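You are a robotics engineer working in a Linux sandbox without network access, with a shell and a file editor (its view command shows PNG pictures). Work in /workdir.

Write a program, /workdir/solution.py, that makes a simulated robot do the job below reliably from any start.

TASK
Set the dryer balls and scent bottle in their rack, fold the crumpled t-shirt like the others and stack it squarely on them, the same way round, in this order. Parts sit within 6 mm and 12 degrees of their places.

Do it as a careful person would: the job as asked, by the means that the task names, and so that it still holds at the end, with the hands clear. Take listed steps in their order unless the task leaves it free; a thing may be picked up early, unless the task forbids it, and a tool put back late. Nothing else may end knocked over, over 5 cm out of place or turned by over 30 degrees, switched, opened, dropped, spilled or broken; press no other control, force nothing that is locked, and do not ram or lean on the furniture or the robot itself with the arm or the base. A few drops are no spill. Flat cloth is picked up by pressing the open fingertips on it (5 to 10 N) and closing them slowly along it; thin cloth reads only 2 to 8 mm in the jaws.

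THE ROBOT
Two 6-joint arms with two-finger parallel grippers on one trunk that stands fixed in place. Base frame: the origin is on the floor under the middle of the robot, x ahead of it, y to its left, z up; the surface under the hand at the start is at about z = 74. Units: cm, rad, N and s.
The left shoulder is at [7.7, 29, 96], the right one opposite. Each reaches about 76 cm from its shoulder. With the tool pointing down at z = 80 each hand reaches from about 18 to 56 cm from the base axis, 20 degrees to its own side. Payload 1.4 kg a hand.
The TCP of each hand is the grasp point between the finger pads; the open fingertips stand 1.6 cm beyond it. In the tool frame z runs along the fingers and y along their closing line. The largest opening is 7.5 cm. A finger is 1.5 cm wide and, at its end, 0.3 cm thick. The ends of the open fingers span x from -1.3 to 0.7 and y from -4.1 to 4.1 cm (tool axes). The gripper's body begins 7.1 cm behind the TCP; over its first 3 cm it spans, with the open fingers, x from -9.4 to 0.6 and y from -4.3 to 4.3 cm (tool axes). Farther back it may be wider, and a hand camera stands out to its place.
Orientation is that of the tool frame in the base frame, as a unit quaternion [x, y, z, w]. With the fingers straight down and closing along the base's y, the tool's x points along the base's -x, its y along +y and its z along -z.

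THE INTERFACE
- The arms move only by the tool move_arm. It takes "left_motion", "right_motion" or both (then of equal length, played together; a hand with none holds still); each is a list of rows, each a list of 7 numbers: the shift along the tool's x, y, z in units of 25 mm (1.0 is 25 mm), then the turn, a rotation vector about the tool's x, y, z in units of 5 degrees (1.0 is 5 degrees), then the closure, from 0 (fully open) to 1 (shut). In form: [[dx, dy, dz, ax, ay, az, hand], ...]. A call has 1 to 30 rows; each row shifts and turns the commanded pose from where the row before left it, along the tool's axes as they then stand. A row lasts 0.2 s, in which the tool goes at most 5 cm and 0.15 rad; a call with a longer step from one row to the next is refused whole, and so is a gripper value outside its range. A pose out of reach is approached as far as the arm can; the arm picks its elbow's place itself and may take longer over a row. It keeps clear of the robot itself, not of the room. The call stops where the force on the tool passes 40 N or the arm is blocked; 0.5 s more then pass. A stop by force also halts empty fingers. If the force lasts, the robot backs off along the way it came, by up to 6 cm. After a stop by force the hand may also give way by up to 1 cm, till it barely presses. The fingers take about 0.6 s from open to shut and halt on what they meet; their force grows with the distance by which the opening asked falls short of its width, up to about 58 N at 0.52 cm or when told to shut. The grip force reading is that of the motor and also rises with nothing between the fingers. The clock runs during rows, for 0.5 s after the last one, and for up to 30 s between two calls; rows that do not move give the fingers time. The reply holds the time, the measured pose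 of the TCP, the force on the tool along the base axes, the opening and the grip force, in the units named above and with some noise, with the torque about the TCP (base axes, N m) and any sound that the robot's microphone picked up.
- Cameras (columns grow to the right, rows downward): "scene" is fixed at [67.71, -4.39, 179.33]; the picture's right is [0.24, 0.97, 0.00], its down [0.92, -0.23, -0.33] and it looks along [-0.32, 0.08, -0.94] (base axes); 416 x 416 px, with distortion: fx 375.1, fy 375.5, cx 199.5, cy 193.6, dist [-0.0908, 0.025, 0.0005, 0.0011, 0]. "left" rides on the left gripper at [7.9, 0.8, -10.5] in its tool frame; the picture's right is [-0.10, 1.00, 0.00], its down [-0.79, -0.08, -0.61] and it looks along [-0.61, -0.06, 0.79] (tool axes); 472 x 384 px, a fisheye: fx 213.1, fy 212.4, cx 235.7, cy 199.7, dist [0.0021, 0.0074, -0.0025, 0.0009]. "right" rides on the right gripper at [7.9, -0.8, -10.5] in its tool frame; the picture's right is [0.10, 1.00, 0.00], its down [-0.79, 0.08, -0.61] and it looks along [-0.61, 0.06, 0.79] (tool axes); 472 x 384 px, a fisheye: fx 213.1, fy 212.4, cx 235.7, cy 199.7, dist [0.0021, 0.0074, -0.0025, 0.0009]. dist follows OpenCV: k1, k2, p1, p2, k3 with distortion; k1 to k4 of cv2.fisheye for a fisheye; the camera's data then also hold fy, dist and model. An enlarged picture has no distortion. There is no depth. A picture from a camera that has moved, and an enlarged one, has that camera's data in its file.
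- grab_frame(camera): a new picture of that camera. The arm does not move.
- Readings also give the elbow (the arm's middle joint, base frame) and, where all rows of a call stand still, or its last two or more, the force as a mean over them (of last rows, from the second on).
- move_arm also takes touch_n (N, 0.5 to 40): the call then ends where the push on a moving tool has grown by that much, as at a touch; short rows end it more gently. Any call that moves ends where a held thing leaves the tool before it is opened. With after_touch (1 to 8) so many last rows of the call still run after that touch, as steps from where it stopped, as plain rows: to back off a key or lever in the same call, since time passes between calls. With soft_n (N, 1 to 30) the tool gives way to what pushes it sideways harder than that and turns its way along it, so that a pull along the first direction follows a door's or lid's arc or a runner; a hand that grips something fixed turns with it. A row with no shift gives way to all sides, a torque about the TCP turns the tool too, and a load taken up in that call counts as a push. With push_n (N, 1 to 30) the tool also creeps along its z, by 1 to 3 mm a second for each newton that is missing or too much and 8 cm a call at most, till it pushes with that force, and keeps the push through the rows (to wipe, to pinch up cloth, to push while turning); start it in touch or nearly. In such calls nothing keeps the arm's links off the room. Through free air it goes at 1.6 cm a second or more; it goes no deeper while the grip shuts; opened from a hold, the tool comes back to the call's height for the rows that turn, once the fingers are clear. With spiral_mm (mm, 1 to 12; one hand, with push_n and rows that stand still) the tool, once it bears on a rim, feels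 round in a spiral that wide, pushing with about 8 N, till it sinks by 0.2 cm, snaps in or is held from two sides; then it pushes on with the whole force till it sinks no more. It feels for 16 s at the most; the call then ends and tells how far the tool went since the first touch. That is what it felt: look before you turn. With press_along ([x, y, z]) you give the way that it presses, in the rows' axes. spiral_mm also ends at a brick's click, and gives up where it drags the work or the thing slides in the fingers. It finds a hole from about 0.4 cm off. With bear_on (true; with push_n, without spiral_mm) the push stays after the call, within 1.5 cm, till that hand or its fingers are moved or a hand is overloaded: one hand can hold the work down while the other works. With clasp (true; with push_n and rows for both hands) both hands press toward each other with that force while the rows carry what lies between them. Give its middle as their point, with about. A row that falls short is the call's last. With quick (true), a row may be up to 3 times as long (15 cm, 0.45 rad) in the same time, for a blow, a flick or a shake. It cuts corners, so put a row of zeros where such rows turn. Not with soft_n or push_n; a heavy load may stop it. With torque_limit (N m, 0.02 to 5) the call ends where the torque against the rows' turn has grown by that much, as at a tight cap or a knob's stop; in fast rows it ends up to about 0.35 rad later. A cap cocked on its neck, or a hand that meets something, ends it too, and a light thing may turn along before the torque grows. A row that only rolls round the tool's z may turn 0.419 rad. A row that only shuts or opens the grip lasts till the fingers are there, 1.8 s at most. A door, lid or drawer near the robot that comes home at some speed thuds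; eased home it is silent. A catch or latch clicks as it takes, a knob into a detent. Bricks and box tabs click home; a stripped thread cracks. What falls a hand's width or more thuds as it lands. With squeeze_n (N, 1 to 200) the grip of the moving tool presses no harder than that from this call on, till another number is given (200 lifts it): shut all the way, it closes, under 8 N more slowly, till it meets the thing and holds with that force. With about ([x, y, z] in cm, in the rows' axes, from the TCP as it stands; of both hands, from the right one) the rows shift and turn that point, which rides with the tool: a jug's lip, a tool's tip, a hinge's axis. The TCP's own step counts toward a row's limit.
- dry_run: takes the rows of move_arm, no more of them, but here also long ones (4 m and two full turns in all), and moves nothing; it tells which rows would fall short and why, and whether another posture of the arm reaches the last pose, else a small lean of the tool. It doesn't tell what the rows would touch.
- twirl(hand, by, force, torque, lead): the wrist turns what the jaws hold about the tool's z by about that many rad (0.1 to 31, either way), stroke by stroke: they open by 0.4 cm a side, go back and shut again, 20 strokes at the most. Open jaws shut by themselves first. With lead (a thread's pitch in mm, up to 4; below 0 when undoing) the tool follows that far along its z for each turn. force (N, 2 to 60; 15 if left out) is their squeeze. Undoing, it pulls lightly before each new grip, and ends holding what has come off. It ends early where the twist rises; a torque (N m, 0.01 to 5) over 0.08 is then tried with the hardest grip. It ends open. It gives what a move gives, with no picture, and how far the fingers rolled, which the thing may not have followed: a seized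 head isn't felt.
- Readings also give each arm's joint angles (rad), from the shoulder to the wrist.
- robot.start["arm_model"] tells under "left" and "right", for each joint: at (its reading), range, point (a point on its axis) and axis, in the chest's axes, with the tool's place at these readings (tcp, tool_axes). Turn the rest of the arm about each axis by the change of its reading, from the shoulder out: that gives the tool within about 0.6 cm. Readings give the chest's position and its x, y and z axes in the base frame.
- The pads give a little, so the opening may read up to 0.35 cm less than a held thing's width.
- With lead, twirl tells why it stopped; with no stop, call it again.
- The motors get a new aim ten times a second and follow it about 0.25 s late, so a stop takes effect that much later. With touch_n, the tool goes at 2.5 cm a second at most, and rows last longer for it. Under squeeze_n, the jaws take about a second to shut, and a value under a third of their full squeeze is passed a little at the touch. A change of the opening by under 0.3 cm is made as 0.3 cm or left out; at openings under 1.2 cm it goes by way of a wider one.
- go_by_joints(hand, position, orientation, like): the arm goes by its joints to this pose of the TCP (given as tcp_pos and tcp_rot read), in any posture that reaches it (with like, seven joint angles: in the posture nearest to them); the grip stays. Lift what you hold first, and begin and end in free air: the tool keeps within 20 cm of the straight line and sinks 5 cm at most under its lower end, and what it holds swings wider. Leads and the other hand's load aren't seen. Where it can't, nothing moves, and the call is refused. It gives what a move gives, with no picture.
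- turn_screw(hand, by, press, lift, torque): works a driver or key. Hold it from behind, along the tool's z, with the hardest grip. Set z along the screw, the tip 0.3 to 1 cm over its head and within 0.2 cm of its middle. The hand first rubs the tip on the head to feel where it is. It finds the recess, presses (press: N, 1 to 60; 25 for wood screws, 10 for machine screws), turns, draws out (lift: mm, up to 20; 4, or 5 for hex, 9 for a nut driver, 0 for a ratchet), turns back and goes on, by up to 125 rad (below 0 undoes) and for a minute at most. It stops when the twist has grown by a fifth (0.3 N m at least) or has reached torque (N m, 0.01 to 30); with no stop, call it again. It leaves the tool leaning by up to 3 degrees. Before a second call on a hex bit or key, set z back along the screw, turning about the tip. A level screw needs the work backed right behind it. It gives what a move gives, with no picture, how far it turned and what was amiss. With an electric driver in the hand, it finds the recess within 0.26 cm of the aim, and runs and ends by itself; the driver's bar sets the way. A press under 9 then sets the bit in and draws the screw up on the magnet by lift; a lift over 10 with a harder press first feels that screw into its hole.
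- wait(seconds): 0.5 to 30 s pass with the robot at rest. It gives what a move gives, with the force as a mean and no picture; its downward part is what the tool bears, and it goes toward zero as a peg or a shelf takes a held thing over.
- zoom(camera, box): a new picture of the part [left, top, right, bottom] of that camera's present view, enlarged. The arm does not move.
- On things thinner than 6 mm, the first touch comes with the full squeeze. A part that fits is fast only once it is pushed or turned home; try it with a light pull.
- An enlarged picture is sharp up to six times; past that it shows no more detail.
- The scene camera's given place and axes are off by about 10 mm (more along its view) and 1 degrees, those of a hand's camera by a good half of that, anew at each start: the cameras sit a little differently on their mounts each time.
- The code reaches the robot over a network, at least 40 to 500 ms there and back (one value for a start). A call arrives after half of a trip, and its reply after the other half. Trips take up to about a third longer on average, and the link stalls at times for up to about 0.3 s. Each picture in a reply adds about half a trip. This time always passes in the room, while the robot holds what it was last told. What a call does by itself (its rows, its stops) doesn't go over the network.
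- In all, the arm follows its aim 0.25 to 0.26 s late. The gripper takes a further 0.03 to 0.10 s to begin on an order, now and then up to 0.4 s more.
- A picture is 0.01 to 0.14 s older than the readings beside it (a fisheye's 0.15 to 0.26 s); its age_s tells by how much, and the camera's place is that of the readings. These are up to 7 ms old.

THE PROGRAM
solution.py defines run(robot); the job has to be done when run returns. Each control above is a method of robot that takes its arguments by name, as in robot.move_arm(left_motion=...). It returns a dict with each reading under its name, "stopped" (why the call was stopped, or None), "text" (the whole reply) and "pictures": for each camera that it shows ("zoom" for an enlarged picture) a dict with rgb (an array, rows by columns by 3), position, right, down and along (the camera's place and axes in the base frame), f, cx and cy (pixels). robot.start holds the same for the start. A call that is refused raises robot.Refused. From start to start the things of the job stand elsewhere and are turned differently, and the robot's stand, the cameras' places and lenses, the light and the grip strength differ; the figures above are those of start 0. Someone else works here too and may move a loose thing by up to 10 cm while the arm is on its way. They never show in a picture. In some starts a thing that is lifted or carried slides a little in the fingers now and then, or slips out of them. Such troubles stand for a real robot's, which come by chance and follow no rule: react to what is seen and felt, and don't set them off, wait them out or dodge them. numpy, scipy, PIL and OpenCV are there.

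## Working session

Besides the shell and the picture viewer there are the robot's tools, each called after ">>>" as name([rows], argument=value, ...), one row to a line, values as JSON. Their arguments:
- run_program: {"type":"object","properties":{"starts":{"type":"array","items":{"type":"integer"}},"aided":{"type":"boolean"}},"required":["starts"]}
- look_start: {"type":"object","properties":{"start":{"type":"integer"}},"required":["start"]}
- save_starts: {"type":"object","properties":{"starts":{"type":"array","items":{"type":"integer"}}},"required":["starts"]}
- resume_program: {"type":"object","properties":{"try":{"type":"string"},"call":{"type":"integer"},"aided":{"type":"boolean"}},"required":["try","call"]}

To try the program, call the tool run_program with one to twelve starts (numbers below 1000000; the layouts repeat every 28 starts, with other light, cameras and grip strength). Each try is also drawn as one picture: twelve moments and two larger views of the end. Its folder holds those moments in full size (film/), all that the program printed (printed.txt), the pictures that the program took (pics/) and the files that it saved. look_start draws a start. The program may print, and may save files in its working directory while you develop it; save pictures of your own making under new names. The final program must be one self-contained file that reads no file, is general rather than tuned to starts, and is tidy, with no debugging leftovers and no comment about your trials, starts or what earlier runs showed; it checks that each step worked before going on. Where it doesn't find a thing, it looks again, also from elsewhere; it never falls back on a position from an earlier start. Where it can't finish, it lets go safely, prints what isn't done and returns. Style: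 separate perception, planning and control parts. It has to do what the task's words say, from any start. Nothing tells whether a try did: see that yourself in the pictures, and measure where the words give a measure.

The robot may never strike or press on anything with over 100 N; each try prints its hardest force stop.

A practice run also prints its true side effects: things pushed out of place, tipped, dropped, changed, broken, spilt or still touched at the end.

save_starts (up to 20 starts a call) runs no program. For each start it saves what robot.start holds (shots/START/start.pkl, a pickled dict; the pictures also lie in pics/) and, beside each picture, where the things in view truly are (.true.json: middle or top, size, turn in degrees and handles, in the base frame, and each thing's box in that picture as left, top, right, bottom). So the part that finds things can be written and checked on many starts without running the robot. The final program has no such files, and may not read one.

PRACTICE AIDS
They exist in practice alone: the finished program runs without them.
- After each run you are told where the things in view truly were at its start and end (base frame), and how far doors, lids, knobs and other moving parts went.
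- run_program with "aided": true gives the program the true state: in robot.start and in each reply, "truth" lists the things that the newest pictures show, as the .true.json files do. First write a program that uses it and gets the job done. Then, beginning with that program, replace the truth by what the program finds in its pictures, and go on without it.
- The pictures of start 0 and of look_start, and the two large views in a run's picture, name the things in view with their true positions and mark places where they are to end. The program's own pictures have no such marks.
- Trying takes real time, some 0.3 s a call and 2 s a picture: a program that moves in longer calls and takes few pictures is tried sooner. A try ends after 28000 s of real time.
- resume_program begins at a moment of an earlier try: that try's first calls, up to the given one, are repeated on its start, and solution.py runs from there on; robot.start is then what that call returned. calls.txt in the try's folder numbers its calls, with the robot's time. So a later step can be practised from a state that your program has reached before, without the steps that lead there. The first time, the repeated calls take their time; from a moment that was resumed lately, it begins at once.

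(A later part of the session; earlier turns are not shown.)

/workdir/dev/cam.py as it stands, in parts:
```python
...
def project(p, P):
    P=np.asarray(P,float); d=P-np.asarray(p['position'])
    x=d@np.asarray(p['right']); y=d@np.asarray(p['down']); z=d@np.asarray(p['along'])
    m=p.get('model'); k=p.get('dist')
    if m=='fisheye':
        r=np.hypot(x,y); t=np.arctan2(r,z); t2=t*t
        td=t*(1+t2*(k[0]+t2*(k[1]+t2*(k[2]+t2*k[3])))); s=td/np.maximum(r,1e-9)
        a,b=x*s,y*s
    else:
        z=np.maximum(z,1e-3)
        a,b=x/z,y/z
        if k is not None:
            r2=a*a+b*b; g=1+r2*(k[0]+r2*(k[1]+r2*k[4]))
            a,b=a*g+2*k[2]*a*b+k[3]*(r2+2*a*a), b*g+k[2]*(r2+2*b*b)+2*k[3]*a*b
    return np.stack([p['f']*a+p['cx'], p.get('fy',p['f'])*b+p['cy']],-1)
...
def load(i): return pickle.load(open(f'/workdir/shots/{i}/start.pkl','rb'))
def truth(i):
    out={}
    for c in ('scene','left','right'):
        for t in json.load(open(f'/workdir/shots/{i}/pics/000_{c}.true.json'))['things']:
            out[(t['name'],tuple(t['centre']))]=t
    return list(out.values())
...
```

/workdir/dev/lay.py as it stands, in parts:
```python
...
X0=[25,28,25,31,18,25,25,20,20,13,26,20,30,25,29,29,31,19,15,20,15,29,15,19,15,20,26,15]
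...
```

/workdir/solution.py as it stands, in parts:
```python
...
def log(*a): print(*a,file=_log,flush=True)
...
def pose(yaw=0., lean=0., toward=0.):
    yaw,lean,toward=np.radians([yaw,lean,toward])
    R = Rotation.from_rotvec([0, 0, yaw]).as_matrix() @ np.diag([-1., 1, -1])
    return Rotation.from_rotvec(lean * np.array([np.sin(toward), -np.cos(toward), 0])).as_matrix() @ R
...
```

View /workdir/view/a.png

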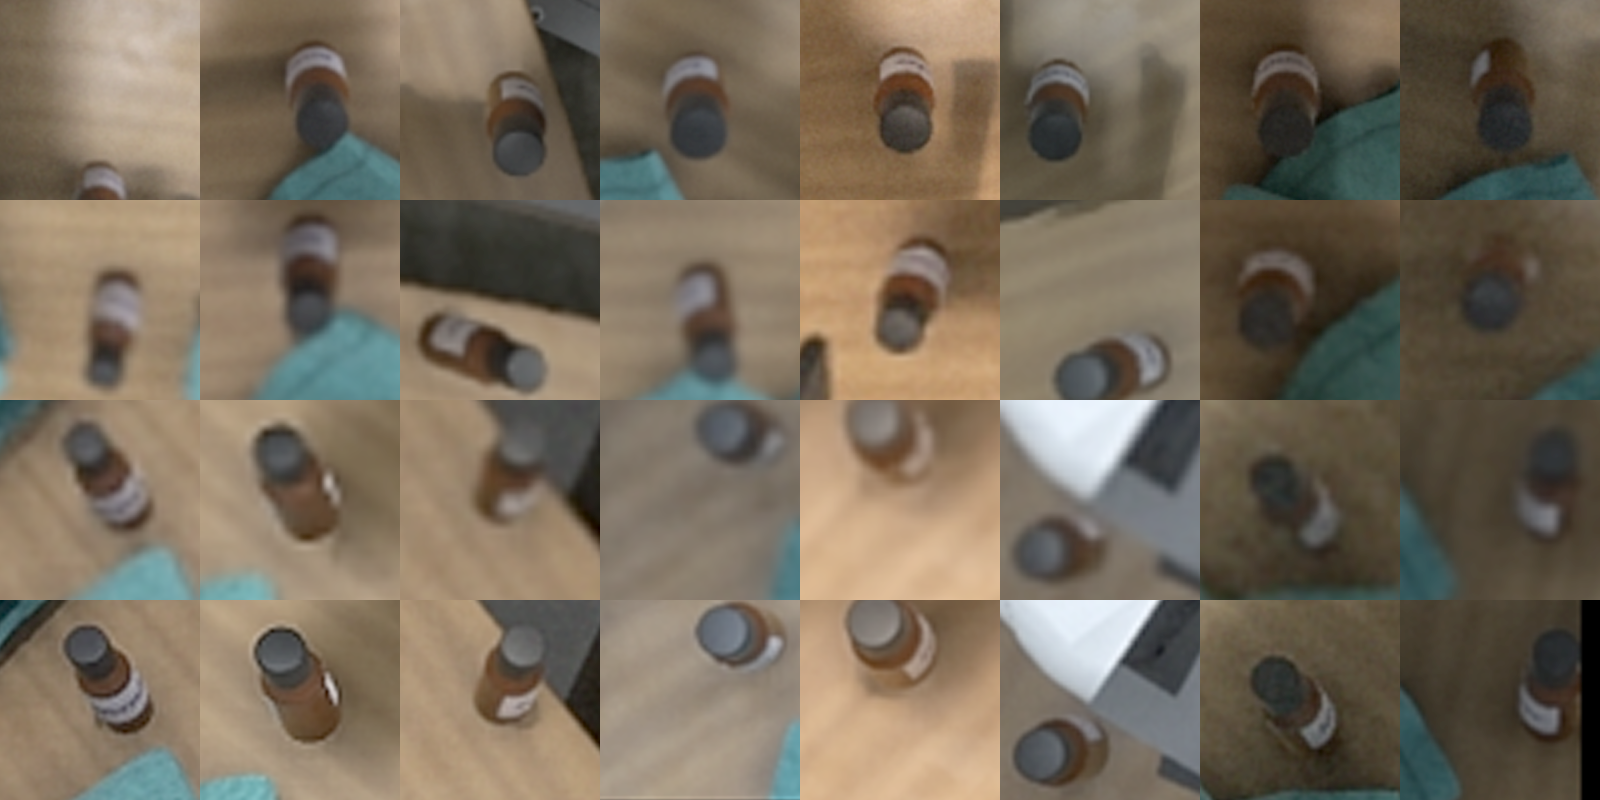

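```bash
mkdir -p /workdir/src; cd /workdir/src; cat > a_head.py <<'EOF'
"""Rack the dryer balls and the scent bottle, fold the t-shirt and stack it on the pile.

The file has five parts: geometry, perception, planning, control and the job itself.
Lengths are in cm and angles in degrees, in the robot's base frame, unless a name says otherwise.
"""
import itertools
import math
from collections import namedtuple

import cv2
import numpy as np
from scipy import ndimage
from scipy.optimize import least_squares
from scipy.spatial.transform import Rotation

SIDE = {"left": 1.0, "right": -1.0}
OTHER = {"left": "right", "right": "left"}
TABLE_Z = 74.0

BALL_RADIUS = 2.6
BALL_Z = TABLE_Z + BALL_RADIUS
SEATED_BALL_Z = TABLE_Z + 3.5
BOTTLE_RADIUS, BOTTLE_HEIGHT, CAP_RADIUS = 1.2, 6.4, 0.9

RACK_SIZE = (13.2, 24.4)
RACK_Z = TABLE_Z + 1.8
SEATS = np.array([(u, v) for v in (-8.8, -2.1, 4.6) for u in (-3.4, 3.4)])
SEAT_RADIUS = 2.0
SOCKET = np.array([0.0, 10.2])
SOCKET_RADIUS, SOCKET_DEPTH = 1.35, 1.3

PILE_SIZE = (22.9, 18.9)
PILE_Z = TABLE_Z + 4.2


class Trouble(Exception):
    """A step did not work out."""


# ----------------------------------------------------------------------------------------------
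# Geometry
# ----------------------------------------------------------------------------------------------

def unit(angle):
    return np.array([math.cos(math.radians(angle)), math.sin(math.radians(angle))])


def angle_of(vector):
    return math.degrees(math.atan2(vector[1], vector[0]))


def wrap(angle, period=360.0):
    return (angle + period / 2) % period - period / 2


def length(vector):
    return np.linalg.norm(vector, axis=-1)


def at(xy, z):
    """Points of the plane, raised to the height z."""
    xy = np.asarray(xy, float)[..., :2]
    return np.concatenate([xy, np.broadcast_to(z, xy.shape[:-1])[..., None]], axis=-1)


class Frame:
    """A place and a heading on the table."""

    def __init__(self, origin, heading):
        self.origin, self.heading = np.array(origin[:2], float), float(heading)
        self.axes = np.array([unit(heading), unit(heading + 90)])

    def world(self, local):
        return self.origin + np.asarray(local, float) @ self.axes

    def local(self, world):
        return (np.asarray(world, float)[..., :2] - self.origin) @ self.axes.T

    def distance(self, world, size):
        """Signed distance of points from the rectangle of this size round the origin."""
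        beyond = np.abs(self.local(world)) - np.array(size) / 2
        return length(np.maximum(beyond, 0)) + np.minimum(beyond.max(axis=-1), 0)


def turn_about(vector):
    """The rotation matrix of a rotation vector in rad."""
    return cv2.Rodrigues(np.asarray(vector, float))[0]


def attitude(yaw, lean=(0.0, 0.0)):
    """A hand pointing down, closing along yaw + 90, its fingers leaning toward the vector lean."""
    c, s = unit(yaw)
    upright = np.array([[-c, -s, 0.0], [-s, c, 0.0], [0.0, 0.0, -1.0]])
    return turn_about(np.radians([lean[1], -lean[0], 0.0])) @ upright


def yaw_and_lean(rot):
    """The inverse of attitude."""
    fingers = rot[:, 2]
    lean = unit(angle_of(fingers)) * math.degrees(math.acos(min(1.0, max(-1.0, -fingers[2]))))
    upright = turn_about(np.radians([-lean[1], lean[0], 0.0])) @ rot
    return angle_of(-upright[:, 0]), lean


Pose = namedtuple("Pose", "pos rot")

JOINT_LOW = (-2.583, -1.536, 0.5, -1.536, 0.035, -2.059)
JOINT_HIGH = (3.019, 2.059, 3.054, 1.536, 3.107, 2.059)
UPPER_ARM, FOREARM, WRIST_LINK, ELBOW_BEND = 26.4, 25.225, 7.4, 0.2402
WRIST = np.array([-4.4, 0.0, -16.63])
FINGERTIP = np.array([-0.3, 0.0, 1.6])
WRIST_LEAST_X = 25.0


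def arm_base(hand):
    return np.array([6.0, 30.0 * SIDE[hand]])


def bearing(hand, point):
    return angle_of(np.asarray(point)[:2] - arm_base(hand))


def stretch(hand, point):
    """How far a point lies from the arm's upright axis."""
    return length(np.asarray(point)[..., :2] - arm_base(hand))


def joints(hand, pose):
    """The joint angles (rad) that give this pose, or None if it is too far."""
    side = SIDE[hand]
    wx, wy, wz = (pose.pos + pose.rot @ WRIST - (6.0, 30.0 * side, 96.0)).tolist()
    swing = math.atan2(wy, wx)
    c, s = math.cos(swing), math.sin(swing)
    (xx, yx, zx), (xy, yy, zy), (_, _, zz) = pose.rot.tolist()
    pitch = math.atan2(zx * c + zy * s, zz) % (2 * math.pi)
    out = math.hypot(wx, wy) - 2.0 - WRIST_LINK * math.sin(pitch)
    up = wz - WRIST_LINK * math.cos(pitch)
    cosine = (out ** 2 + up ** 2 - UPPER_ARM ** 2 - FOREARM ** 2) / (2 * UPPER_ARM * FOREARM)
    if abs(cosine) >= 1:
        return None
    bend = math.acos(cosine)
    shoulder = math.atan2(out, up) - math.atan2(FOREARM * math.sin(bend), UPPER_ARM + FOREARM * cosine)
    elbow = bend + ELBOW_BEND
    sway = math.asin(max(-1.0, min(1.0, zy * c - zx * s)))
    roll = math.atan2(xy * c - xx * s, yy * c - yx * s)
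    return -side * swing, shoulder, elbow, pitch - shoulder - elbow, math.pi / 2 + side * sway, -side * roll


def reachable(hand, pose, margin=0.06):
    """Whether the arm can take this pose, clear of its joints' ends and of the trunk."""
    angles = joints(hand, pose)
    if angles is None or not all(lo + margin < q < hi - margin for lo, q, hi in zip(JOINT_LOW, angles, JOINT_HIGH)):
        return False
    wrist = pose.pos + pose.rot @ WRIST
    return wrist[0] + max(0.0, abs(wrist[1]) - 45.0) > WRIST_LEAST_X + 20 * (margin - 0.06)


HAND_BALLS = np.array([  # x, y, z in the tool frame and radius of the balls that stand in for a hand
    (-1.5, 0.0, -3.5, 2.0), (-1.5, -3.0, -8.5, 2.2), (-1.5, 3.0, -8.5, 2.2), (-7.2, -2.2, -8.8, 2.2),
    (-7.2, 2.2, -8.8, 2.2), (-4.4, 0.0, -11.0, 4.6), (-4.4, 0.0, -16.6, 5.0), (8.2, 0.0, -10.8, 2.0),
    (3.5, 0.0, -13.5, 1.2)])


def hand_balls(pose):
    return pose.pos + HAND_BALLS[:, :3] @ pose.rot.T, HAND_BALLS[:, 3]


def arm_balls(hand, pose):
    """Centres and radii of balls that cover the hand and the forearm."""
    centres, radii = hand_balls(pose)
    angles = joints(hand, pose)
    if angles is None:
        return centres, radii
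    swing, shoulder, elbow, wrist = angles[:4]
    out = at(unit(math.degrees(-SIDE[hand] * swing)), 0.0)
    up = np.array([0.0, 0.0, 1.0])
    joint = at(arm_base(hand), 96.0) + 2.0 * out + UPPER_ARM * (math.sin(shoulder) * out + math.cos(shoulder) * up)
    pitch = shoulder + elbow + wrist
    end = pose.pos + pose.rot @ WRIST - WRIST_LINK * (math.sin(pitch) * out + math.cos(pitch) * up)
    return np.vstack([centres, np.linspace(joint, end, 5)]), np.append(radii, [4.5] * 5)


def arm_gap(left, right):
    """The free space between the two arms at these poses."""
    (a, ra), (b, rb) = arm_balls("left", left), arm_balls("right", right)
    return (length(a[:, None] - b) - ra[:, None] - rb).min()


EOF
cat > b_see.py <<'EOF'
# ----------------------------------------------------------------------------------------------
# Perception
# ----------------------------------------------------------------------------------------------

FINGER_APEX = np.array([0.6, 3.94, 1.6])
LEVEL_AXES = np.array([(0.0, 1.0, 0.0), (-0.835, 0.0, -0.55), (-0.55, 0.0, 0.835)])
LEVEL_F = 400.0


def ramp(values, zero, one):
    return np.clip((values - zero) / (one - zero), 0.0, 1.0)


def tones(rgb):
    """Log brightness, warmth (red over blue) and greenness (green over red)."""
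    logs = np.log(rgb.astype(np.float32) + 4)
    return np.stack([logs.mean(axis=-1), logs[..., 0] - logs[..., 2], logs[..., 1] - logs[..., 0]], axis=-1)


class View:
    """A picture with its camera. Tones are counted from those of the bare table."""

    def __init__(self, picture, wood=(0.0, 0.0, 0.0)):
        self.tone = tones(np.asarray(picture["rgb"])) - np.float32(wood)
        self.lit = np.asarray(picture["rgb"]).max(axis=-1) > 6
        self.position = np.array(picture["position"], float)
        self.axes = np.array([picture["right"], picture["down"], picture["along"]], float)
        self.focal = np.array([picture["f"], picture.get("fy", picture["f"])], float)
        self.centre = np.array([picture["cx"], picture["cy"]], float)
        self.dist, self.fisheye = picture.get("dist"), picture.get("model") == "fisheye"
        self.tool, self.opening, self.screens = None, 0.0, []

    def pixels(self, points):
        x, y, z = np.moveaxis((np.asarray(points, float) - self.position) @ self.axes.T, -1, 0)
        k = self.dist
        if self.fisheye:
            r = np.maximum(np.hypot(x, y), 1e-9)
            t = np.arctan2(r, z)
            scale = t * np.polyval([k[3], k[2], k[1], k[0], 1.0], t * t) / r
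            x, y = x * scale, y * scale
        else:
            x, y = x / np.maximum(z, 1e-3), y / np.maximum(z, 1e-3)
            if k is not None:
                r2 = x * x + y * y
                gain = np.polyval([k[4], k[1], k[0], 1.0], r2)
                x, y = (x * gain + 2 * k[2] * x * y + k[3] * (r2 + 2 * x * x),
                        y * gain + k[2] * (r2 + 2 * y * y) + 2 * k[3] * x * y)
        return np.stack([x, y], axis=-1) * self.focal + self.centre

    def sample(self, points):
        """The tones at a 2-D array of points, and whether each point is in plain view."""
        uv = self.pixels(points).astype(np.float32)
        tone = cv2.remap(self.tone, uv, None, cv2.INTER_LINEAR, borderMode=cv2.BORDER_REPLICATE)
        seen = cv2.remap(self.lit.astype(np.float32), uv, None, cv2.INTER_LINEAR) > 0.99
        rays = points - self.position
        reach = length(rays)
        if self.fisheye:
            seen &= rays @ self.axes[2] > 0.48 * reach
        if self.tool is not None:
            seen &= ~self._behind_own_hand(rays)
        for centre, radius in self.screens:
            along = rays @ (centre - self.position) / reach
            seen &= (length(centre - self.position) ** 2 - along ** 2 > radius ** 2) | (along < 0) | (along > reach)
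        return tone, seen

    def _behind_own_hand(self, rays):
        def levelled(tool_rays):
            x, y, z = np.moveaxis(tool_rays @ LEVEL_AXES.T, -1, 0)
            return LEVEL_F * x / np.maximum(z, 1e-3), LEVEL_F * y / np.maximum(z, 1e-3)

        u, v = levelled(rays @ self.tool.rot)
        camera = (self.position - self.tool.pos) @ self.tool.rot
        hidden = np.zeros(u.shape, bool)
        for side in (-1, 1):
            apex = np.array([FINGER_APEX[0], side * (FINGER_APEX[1] - 3.75 + self.opening / 2), FINGER_APEX[2]])
            apex_u, apex_v = levelled(apex - camera)
            out, down = side * (u - apex_u), v - apex_v
            hidden |= (down > 170) | ((down > -8) & (out > -13) & (out < 12 + np.maximum(0.7 * down, 1.3 * down - 35)))
        return hidden

    def onto(self, ray, z):
        return self.position + ray * (z - self.position[2]) / ray[2]


class Plan:
    """The view from straight above of a level plane; the arrays are indexed by x, then y."""

    def __init__(self, view, centre, half, z, step):
        count = np.ceil(np.broadcast_to(half, 2) / step).astype(int)
        self.step, self.origin = step, np.asarray(centre, float)[:2] - count * step
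        self.xy = self.place(np.moveaxis(np.indices(2 * count + 1), 0, -1))
        tone, self.seen = view.sample(at(self.xy, z))
        self.light, self.warm, self.green = np.moveaxis(tone, -1, 0)

    def place(self, index):
        return self.origin + np.asarray(index) * self.step

    def read(self, values, xy):
        """Values of an array of this plan at any places."""
        index = np.moveaxis((np.asarray(xy) - self.origin) / self.step, -1, 0)
        flat = ndimage.map_coordinates(np.float32(values), index.reshape(2, -1), order=1)
        return flat.reshape(index.shape[1:])

    def ring_mean(self, values, inner, outer, known=None):
        """The mean of the known values in a ring round each cell, and the known share of that ring."""
        reach = int(outer / self.step) + 1
        radius = self.step * np.hypot(*np.mgrid[-reach:reach + 1, -reach:reach + 1])
        kernel = ramp(radius, outer + self.step / 2, outer - self.step / 2)
        if inner > 0:
            kernel *= ramp(radius, inner - self.step / 2, inner + self.step / 2)
        kernel = np.float32(kernel / kernel.sum())
        known = np.float32(self.seen if known is None else known)
        share = cv2.filter2D(known, -1, kernel, borderType=cv2.BORDER_CONSTANT)
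        total = cv2.filter2D(np.float32(values) * known, -1, kernel, borderType=cv2.BORDER_CONSTANT)
        return total / np.maximum(share, 1e-3), share

    def peaks(self, values, least, apart):
        """The places of the local maxima, the highest first."""
        found, values = [], values.copy()
        while values.max() > least:
            index = np.unravel_index(values.argmax(), values.shape)
            found.append(self.place(index))
            values[length(self.xy - found[-1]) < apart] = least
        return found

    def teal(self):
        return ramp(self.green, 0.24, 0.48)

    def yellow(self):
        return ramp(self.warm, 0.3, 0.6) * ramp(self.light, -0.3, 0.0) * ramp(self.green, -0.1, 0.0)

    def neutral(self):
        return ramp(self.warm, -0.08, -0.24) * ramp(self.green, 0.42, 0.28)

    def white(self):
        return self.neutral() * ramp(self.light, -0.45, -0.05)

    def wooden(self):
        return ramp(np.abs(self.warm), 0.3, 0.15) * ramp(np.abs(self.green), 0.2, 0.1) * ramp(self.light, -0.6, -0.35)


def wood_tone(view):
    """The tones of the bare table, which fills most of the stretch ahead of the robot."""
    plan = Plan(view, (50.0, np.clip(view.position[1], -20, 15)), (17.0, 28.0), TABLE_Z, 1.0)
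    tone = np.stack([plan.light, plan.warm, plan.green], axis=-1)[plan.seen & (plan.green < 0.15)]
    return np.median(tone[tone[:, 1] > np.percentile(tone[:, 1], 25)], axis=0)


def mount_error(view, tool):
    """How far a hand's camera sits from its given place (tool axes), told by the open fingertips."""
    across, down = np.meshgrid(np.arange(-200, 200) / LEVEL_F, np.arange(-100, 220) / LEVEL_F)
    rays = np.stack([across, down, np.ones_like(down)], axis=-1) @ LEVEL_AXES
    tone = cv2.GaussianBlur(view.sample(view.position + rays @ tool.rot.T)[0], (0, 0), 1)
    band = tone[200:260].reshape(-1, 3)
    tone -= np.median(band[band[:, 0] < np.percentile(band[:, 0], 25)], axis=0)
    background = np.maximum(ramp(tone[..., 0], 0.35, 0.75), ramp(length(tone[..., 1:]), 0.09, 0.32))
    wedge = np.zeros((141, 141), np.uint8)
    cv2.fillPoly(wedge, [np.array([(-2, 0), (-5, 18), (-4, 60), (-1, 90), (60, 82), (33, 52), (3, 0)]) + 70], 1)
    inside = np.float32(wedge - cv2.erode(wedge, np.ones((9, 9), np.uint8)))
    outside = np.float32(cv2.dilate(wedge, np.ones((9, 9), np.uint8)) - wedge)
    inside[112:], outside[112:] = 0, 0
    kernel = outside / outside.sum() - inside / inside.sum()
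    first = cv2.filter2D(np.float32(background), -1, kernel[:, ::-1].copy())[30:170, :160]
    second = cv2.filter2D(np.float32(background), -1, kernel)[30:170, 240:]
    rows = np.arange(140)
    score = first.max(axis=1)[:, None] + second.max(axis=1) - 0.002 * (rows[:, None] - rows) ** 2
    i, j = np.unravel_index(score.argmax(), score.shape)
    a, b = rays[30 + i, first[i].argmax()], rays[30 + j, 240 + second[j].argmax()]
    camera = FINGER_APEX * (1, 0, 1) - (a + b) * FINGER_APEX[1] / (b[1] - a[1])
    return camera - (view.position - tool.pos) @ tool.rot


Table = namedtuple("Table", "near far right left")


def find_table(view):
    """The table's edges; one that is out of view is put where the view ends."""
    plan = Plan(view, (52.0, -12.0), (45.0, 80.0), TABLE_Z, 0.25)
    top = np.maximum(plan.wooden(), np.maximum(plan.teal() * (plan.xy[..., 1] < 20), plan.yellow()))

    def span(profile, places):
        gain = np.concatenate([[0.0], np.cumsum(profile - 0.5)])
        end = np.argmax(gain - np.minimum.accumulate(gain))
        return places[np.argmin(gain[:end + 1])], places[end - 1]

    def share(axis, wanted):
        known = plan.seen & wanted
        return (top * known).sum(axis=axis) / np.maximum(known.sum(axis=axis), 1)

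    near, far = span(share(1, np.abs(plan.xy[..., 1] + 5) < 28), plan.xy[:, 0, 0])
    right, left = span(share(0, np.abs(plan.xy[..., 0] - (near + far) / 2) < 26), plan.xy[0, :, 1])
    return Table(near, far, right, left)


def on_table(table, xy, margin=0.0):
    x, y = np.moveaxis(np.asarray(xy)[..., :2], -1, 0)
    return (x > table.near + margin) & (x < table.far - margin) & (y < table.left - margin)


def outline_ball(view, guess):
    """Fits a ball's outline near a guess. Gives the ray to its middle, its distance and the share of good outline."""
    distance = length(guess - view.position)
    ray = (guess - view.position) / distance
    across = np.cross(ray, view.axes[1])
    across /= length(across)
    axes = np.array([across, np.cross(ray, across)])
    expected = math.tan(math.asin(min(0.9, BALL_RADIUS / distance)))
    spokes = np.array([unit(a) for a in range(0, 360, 8)])
    radii = expected * np.linspace(0.5, 1.5, 51)
    tone, seen = view.sample(view.position + distance * (ray + radii[:, None, None] * (spokes @ axes)))
    tone = ndimage.gaussian_filter1d(tone, 1.3, axis=0, order=1)
    edge = np.maximum(tone[..., 1], 0) + np.maximum(-0.5 * tone[..., 0], 0) + np.maximum(tone[..., 2], 0)
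    edge *= ndimage.minimum_filter1d(seen, 5, axis=0)
    usable = edge.max(axis=0) > 0.012
    if usable.sum() < 12:
        return ray, distance, 0.0
    rim = (radii[edge.argmax(axis=0), None] * spokes)[usable] / expected
    fit = least_squares(lambda c: np.append(length(rim - c[:2]) - c[2], 0.3 * (c[2] - 1)), (0.0, 0.0, 1.0),
                        loss="cauchy", f_scale=0.03)
    ray = ray + expected * fit.x[:2] @ axes
    good = (np.abs(fit.fun[:-1]) < 0.07).sum() / len(spokes) * (abs(fit.x[2] - 1) < 0.22)
    return ray / length(ray), BALL_RADIUS / math.sin(math.atan(expected * fit.x[2])), good


def find_balls(view, table, centre, half):
    """The places of the balls within a window."""
    plan = Plan(view, centre, np.add(half, 4.5), BALL_Z, 0.3)
    white = plan.white()
    core, share = plan.ring_mean(white, 0.0, 2.0)
    score = (core - 0.8 * plan.ring_mean(white, 3.4, 4.2)[0]) * (share > 0.6) * on_table(table, plan.xy, -2.0)
    balls = []
    for xy in plan.peaks(score * (np.abs(plan.xy - centre[:2]) < half).all(axis=-1), 0.3, 4.0):
        ray, _, good = outline_ball(view, at(xy, BALL_Z))
        place = view.onto(ray, BALL_Z)[:2]
        if good > 0.5 and all(length(place - other) > 3.5 for other in balls):
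            balls.append(place)
    return balls


def hole_map(plan, radius):
    """How much each cell looks like the middle of a hole of this radius, from 0 to 1."""
    known = plan.seen & ~ndimage.binary_dilation(np.maximum(plan.white(), plan.teal()) > 0.3, iterations=2)
    inside, share = plan.ring_mean(plan.light, radius - 0.45, radius, known)
    outside, other = plan.ring_mean(plan.light, radius, radius + 0.45, known)
    return np.tanh(np.maximum(outside - inside, 0) / 0.25) * ramp(np.minimum(share, other), 0.2, 0.7)


def find_rack(view, centre, half, headings, focus=None, step=0.2):
    """The rack's frame, matched by its holes and seated balls, and the match from 0 to 1.

    With focus, a place on the rack, the holes near it count the most."""
    plan = Plan(view, centre, np.add(half, 13.0), RACK_Z, step)
    raised = Plan(view, centre, np.add(half, 13.0), SEATED_BALL_Z, step)
    white = raised.white()
    filled = np.maximum(raised.ring_mean(white, 0.0, 2.5)[0] - raised.ring_mean(white, 2.9, 3.6)[0], 0)
    seat = np.maximum(hole_map(plan, SEAT_RADIUS), 0.5 * filled)
    maps, spots = [seat] * len(SEATS) + [hole_map(plan, SOCKET_RADIUS)], np.vstack([SEATS, SOCKET])
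    blurred = [cv2.GaussianBlur(np.float32(values), (0, 0), 0.3 / step) for values in maps]
    rim = int(13.0 / step)
    size, best = np.array(seat.shape) - 2 * rim, (-1.0, None)
    for heading in headings:
        shifts = rim + np.round(Frame((0, 0), heading).world(spots) / step).astype(int)
        total = sum(values[i:i + size[0], j:j + size[1]] for values, (i, j) in zip(blurred, shifts))
        if total.max() > best[0]:
            best = total.max(), Frame(plan.place(np.add(np.unravel_index(total.argmax(), total.shape), rim)), heading)
    frame = best[1]
    weights = np.ones(len(spots)) if focus is None else 1 / (1 + (length(spots - focus) / 3.5) ** 2)
    nudges = np.moveaxis(np.mgrid[-1:1.01:0.05, -1:1.01:0.05], 0, -1)
    best = (-1.0, None)
    for heading in frame.heading + np.arange(-2.0, 2.1, 0.5):
        places = Frame(frame.origin, heading).world(spots)
        total = sum(w * plan.read(values, place + nudges) for w, values, place in zip(weights, maps, places))
        if total.max() > best[0]:
            best = total.max(), Frame(frame.origin + nudges.reshape(-1, 2)[total.argmax()], heading)
    frame = best[1]
    return frame, float(np.mean([plan.read(values, place) for values, place in zip(blurred, frame.world(spots))]))


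def filled_seats(view, rack):
    """For each seat: whether a ball sits in it."""
    plan = Plan(view, rack.origin, 16.0, SEATED_BALL_Z, 0.3)
    return plan.read(plan.ring_mean(plan.white(), 0.0, 1.6)[0], rack.world(SEATS)) > 0.6


def bottle_map(view, centre, half, floor, step):
    """A plan, and how much each of its cells looks like the place of an upright bottle standing at floor."""
    top = Plan(view, centre, half, floor + BOTTLE_HEIGHT, step)
    grey = top.neutral() * ramp(top.light, 0.25, -0.05)
    cap, share = top.ring_mean(grey, 0.0, CAP_RADIUS)
    cap -= top.ring_mean(grey, CAP_RADIUS + 0.1, CAP_RADIUS + 1.0)[0]
    body = 0.0
    for height in (0.6, 4.0):
        plan = Plan(view, centre, half, floor + height, step)
        around = cv2.medianBlur(np.uint8(np.clip(plan.light * 60 + 150, 0, 255)), int(4.5 / step) * 2 + 1)
        odd = np.maximum.reduce([ramp((around - 150.0) / 60 - plan.light, 0.08, 0.3), plan.neutral(),
                                 ramp(plan.green, -0.05, -0.14)]) * (1 - plan.teal())
        body += plan.ring_mean(odd, 0.0, BOTTLE_RADIUS)[0]
        body -= plan.ring_mean(odd, BOTTLE_RADIUS + 0.1, BOTTLE_RADIUS + 1.0)[0]
    return top, np.sqrt(np.maximum(cap, 0) * np.maximum(body / 2, 0)) * (share > 0.7)


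EOF
cd ../dev; cat > build.sh <<'EOF'
#!/bin/bash
# build.sh [extra dev files]: concatenates the source parts into solution.py
cd /workdir; cat src/*.py $(for f in "$@"; do echo dev/$f; done) > solution.py; python3 -m py_compile solution.py; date
EOF
chmod +x build.sh; cat > lib.py <<'EOF'
import glob,numpy as np
np.set_printoptions(precision=2,suppress=True,linewidth=220)
for _f in sorted(glob.glob('/workdir/src/*.py')): exec(compile(open(_f).read(),_f,'exec'))
import cam,pickle,json,time
def show(plan,*marks,vals=None,s=1):
    L=np.stack([plan.light+plan.warm/3-plan.green/3,plan.light+plan.warm/3+plan.green*2/3,plan.light-plan.warm*2/3-plan.green/3],-1)+np.array([4.95,4.77,4.5])
    im=np.clip(np.exp(L),0,255).astype(np.uint8) if vals is None else np.repeat(np.uint8(np.clip(vals,0,1)*255)[...,None],3,-1)
    im[~plan.seen]//=3; im=cv2.resize(im,None,fx=s,fy=s)
    for k,m in enumerate(marks):
        for q in np.reshape(m,(-1,2)):
            i,j=((q-plan.origin)/plan.step+.5)*s; cv2.circle(im,(int(j),int(i)),2,[(255,0,0),(0,0,255),(255,255,0),(255,0,255)][k%4],-1)
    return im[::-1,::-1].copy()
EOF
cat > t1.py <<'EOF'
from lib import *
from lay import X0
import sys
for i in range(32):
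    s=cam.load(i); T=cam.truth(i); p=s['pictures']['scene']; t0=time.time()
    v=View(p,wood_tone(View(p)))
    for h in SIDE: v.screens+=list(zip(*arm_balls(h,Pose(np.array(s[h+'_tcp_pos']),Rotation.from_quat(s[h+'_tcp_rot']).as_matrix()))))
    tb=find_table(v); B=find_balls(v,tb,np.array([46,-5]),np.array([36,60]))
    TB=np.array([t['centre'][:2] for t in T if 'dryer' in t['name']]); E=np.array([b-TB[length(TB-b).argmin()] for b in B]); off=np.median(E,0)
    f,m=find_rack(v,(48,5),(26,48),range(0,360,3),step=.3); r=[t for t in T if 'rack' in t['name']][0]
    pl,bm=bottle_map(v,(46,-10),(36,55),74.,.25); bm*=on_table(tb,pl.xy,-1.5); P=pl.peaks(bm,.05,3)[:3]; bo=[t['centre'][:2] for t in T if 'bottle' in t['name']]
    print(i,np.array(tb),X0[i%28],'balls',len(B),'off',off,'res %.1f'%np.abs(E-off).max(),'rack',f.origin-r['centre'][:2]-off,'%.1f %.2f'%(wrap(f.heading-r['yaw']),m),'bottle',[('%.1f'%length(q-off-bo[0]),'%.2f'%pl.read(bm,q)) for q in P],'%.1fs'%(time.time()-t0))
EOF
python3 t1.py
```

```text
0 [ 24.    82.   -59.75  45.75] 25 balls 6 off [-1.51  0.43] res 1.1 rack [ 0.36 -0.63] -1.5 0.58 bottle [('0.2', '0.71'), ('20.5', '0.44'), ('32.5', '0.44')] 0.7s
1 [ 28.75  88.5  -74.5   46.75] 28 balls 6 off [-1.47 -0.88] res 0.6 rack [-0.28  0.83] 1.0 0.35 bottle [('0.7', '0.63'), ('64.3', '0.61'), ('65.9', '0.42')] 0.5s
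2 [ 25.25  83.75 -72.75  40.75] 25 balls 6 off [-0.27 -0.25] res 0.3 rack [ 0.22 -0.5 ] -1.0 0.59 bottle [('0.4', '0.70'), ('55.8', '0.41'), ('50.6', '0.35')] 0.5s
3 [ 31.75  89.75 -49.5   45.75] 31 balls 6 off [1.33 0.4 ] res 0.7 rack [-0.73 -1.05] 1.0 0.47 bottle [('0.5', '0.75'), ('43.8', '0.49'), ('42.3', '0.43')] 0.5s
4 [ 19.    77.   -60.25  54.  ] 18 balls 4 off [ 2.46 -2.19] res 0.2 rack [ 2.34 -3.66] 178.5 0.34 bottle [('0.3', '0.74'), ('11.3', '0.44'), ('47.9', '0.38')] 0.6s
5 [ 24.75  83.25 -92.    25.5 ] 25 balls 6 off [-0.55 -0.86] res 0.3 rack [-13.45  -5.44] -98.0 0.35 bottle [('0.6', '0.72'), ('36.7', '0.48'), ('40.7', '0.41')] 0.5s
6 [ 28.75  84.5  -79.75  39.5 ] 25 balls 6 off [-0.22  2.29] res 0.1 rack [-0.18  0.16] 0.0 0.65 bottle [('0.1', '0.54'), ('28.0', '0.40'), ('10.1', '0.37')] 0.5s
7 [ 23.75  80.75 -78.25  41.  ] 20 balls 5 off [ 1.02 -0.58] res 0.1 rack [ 0.03 -0.17] -1.0 0.50 bottle [('51.9', '0.61'), ('0.4', '0.58'), ('76.0', '0.41')] 0.6s
8 [ 21.5   80.25 -53.75  41.75] 20 balls 6 off [0.86 0.45] res 0.5 rack [ 0.64 -0.2 ] -1.0 0.57 bottle [('0.4', '0.69'), ('38.3', '0.47'), ('19.7', '0.42')] 0.6s
9 [ 13.    72.5  -68.75  51.5 ] 13 balls 5 off [-2.16 -0.36] res 0.1 rack [-0.09  0.11] 0.5 0.59 bottle [('0.2', '0.70'), ('8.9', '0.42'), ('58.5', '0.42')] 0.7s
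10 [ 26.25  86.   -51.25  47.25] 26 balls 6 off [1.09 0.62] res 0.6 rack [ 0.56 -0.27] -1.0 0.68 bottle [('0.9', '0.75'), ('27.9', '0.36'), ('27.0', '0.36')] 0.5s
11 [ 33.    80.25 -75.    47.75] 20 balls 4 off [-0.61 -0.56] res 0.7 rack [-38.19 -20.69] -158.0 0.27 bottle [('50.5', '0.62'), ('45.6', '0.41'), ('20.7', '0.41')] 0.6s
12 [ 29.25  87.25 -65.25  41.5 ] 30 balls 6 off [-1.36  0.34] res 0.7 rack [-0.59 -0.49] 2.0 0.48 bottle [('62.9', '0.46'), ('56.8', '0.39'), ('51.5', '0.39')] 0.6s
13 [ 25.25  84.   -62.    39.5 ] 25 balls 6 off [-0.36 -1.49] res 0.3 rack [-0.14 -0.41] 0.5 0.58 bottle [('0.5', '0.77'), ('41.8', '0.52'), ('21.3', '0.39')] 0.5s
14 [ 29.    88.25 -70.25  49.25] 29 balls 7 off [-1.01  2.42] res 13.7 rack [ 0.51 -0.02] -1.5 0.69 bottle [('0.3', '0.71'), ('17.4', '0.41'), ('35.6', '0.38')] 0.5s
15 [ 38.75  88.25 -61.    43.  ] 29 balls 5 off [-1.47  1.31] res 0.3 rack [0.22 0.09] -0.5 0.72 bottle [('11.6', '0.40'), ('26.7', '0.33'), ('21.6', '0.30')] 0.5s
16 [ 31.5   91.   -76.25  43.  ] 31 balls 6 off [1.02 1.19] res 0.3 rack [ 0.43 -0.04] 0.0 0.62 bottle [('0.4', '0.73'), ('49.1', '0.56'), ('59.8', '0.34')] 0.5s
17 [ 19.    78.5  -50.25  54.75] 19 balls 6 off [-1.29  2.32] res 0.3 rack [-0.21  0.43] 1.0 0.56 bottle [('0.3', '0.66'), ('23.3', '0.38'), ('21.8', '0.36')] 0.7s
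18 [ 16.25  75.   -73.75  34.5 ] 15 balls 5 off [ 0.22 -2.  ] res 0.3 rack [0.18 0.  ] -1.0 0.56 bottle [('0.6', '0.75'), ('25.6', '0.64'), ('31.6', '0.41')] 0.6s
19 [ 20.25  78.5  -54.5   40.  ] 20 balls 5 off [-0.31 -1.09] res 0.2 rack [ 0.31 -0.16] -1.5 0.67 bottle [('0.5', '0.46'), ('38.0', '0.43'), ('32.2', '0.42')] 0.6s
20 [ 16.    75.75 -83.25  38.  ] 15 balls 5 off [0.19 0.01] res 0.4 rack [0.36 0.64] -0.5 0.43 bottle [('51.7', '0.61'), ('43.4', '0.55'), ('2.9', '0.41')] 0.6s
21 [ 29.    89.25 -34.75  56.75] 29 balls 6 off [-1.21 -0.9 ] res 0.4 rack [-0.14  0.65] 0.5 0.73 bottle [('0.6', '0.71'), ('65.1', '0.42'), ('60.0', '0.35')] 0.5s
22 [ 29.5   75.75 -62.75  57.25] 15 balls 4 off [0.86 0.16] res 0.2 rack [0.24 0.34] -1.0 0.66 bottle [('51.8', '0.57'), ('46.3', '0.46'), ('34.4', '0.41')] 0.6s
23 [ 19.25  78.75 -66.    43.75] 19 balls 5 off [-0.91  1.77] res 0.1 rack [-0.14  0.18] 0.5 0.68 bottle [('0.4', '0.68'), ('60.9', '0.60'), ('14.8', '0.60')] 0.7s
24 [ 16.    74.25 -49.5   52.75] 15 balls 5 off [-0.23  1.03] res 0.2 rack [0.23 0.02] -1.0 0.41 bottle [('0.2', '0.70'), ('6.7', '0.48'), ('24.3', '0.47')] 0.7s
25 [ 20.75  79.75 -67.5   51.75] 20 balls 6 off [0.07 0.19] res 0.1 rack [-0.02 -0.09] 0.0 0.68 bottle [('0.2', '0.74'), ('57.4', '0.41'), ('29.4', '0.39')] 0.9s
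26 [ 26.75  85.75 -52.25  57.75] 26 balls 5 off [1.39 1.26] res 0.7 rack [ 0.36 -0.11] -0.5 0.52 bottle [('0.4', '0.70'), ('40.7', '0.45'), ('27.2', '0.44')] 0.8s
27 [ 14.    72.5  -56.5   45.75] 15 balls 4 off [-1.78 -1.03] res 0.4 rack [ 0.08 -0.22] -1.0 0.50 bottle [('63.6', '0.59'), ('0.1', '0.51'), ('22.5', '0.48')] 0.7s
28 [ 26.25  86.5  -59.5   46.5 ] 25 balls 6 off [ 0.99 -0.91] res 0.9 rack [0.16 0.51] -0.5 0.64 bottle [('0.3', '0.66'), ('31.2', '0.36'), ('39.7', '0.35')] 0.7s
29 [ 34.5   87.75 -71.5   47.75] 28 balls 6 off [-1.71  0.62] res 0.1 rack [0.11 0.13] 0.0 0.58 bottle [('0.3', '0.65'), ('19.5', '0.55'), ('63.1', '0.45')] 0.5s
30 [ 24.25  83.75 -74.25  40.25] 25 balls 6 off [-1.01 -1.47] res 0.4 rack [ 0.01 -0.03] 0.0 0.60 bottle [('0.3', '0.70'), ('56.4', '0.53'), ('50.5', '0.40')] 0.5s
31 [ 28.25  88.   -67.5   49.75] 31 balls 6 off [-1.65  2.92] res 0.3 rack [0.45 0.08] -1.0 0.64 bottle [('0.1', '0.67'), ('42.1', '0.40'), ('19.2', '0.39')] 0.5s
```

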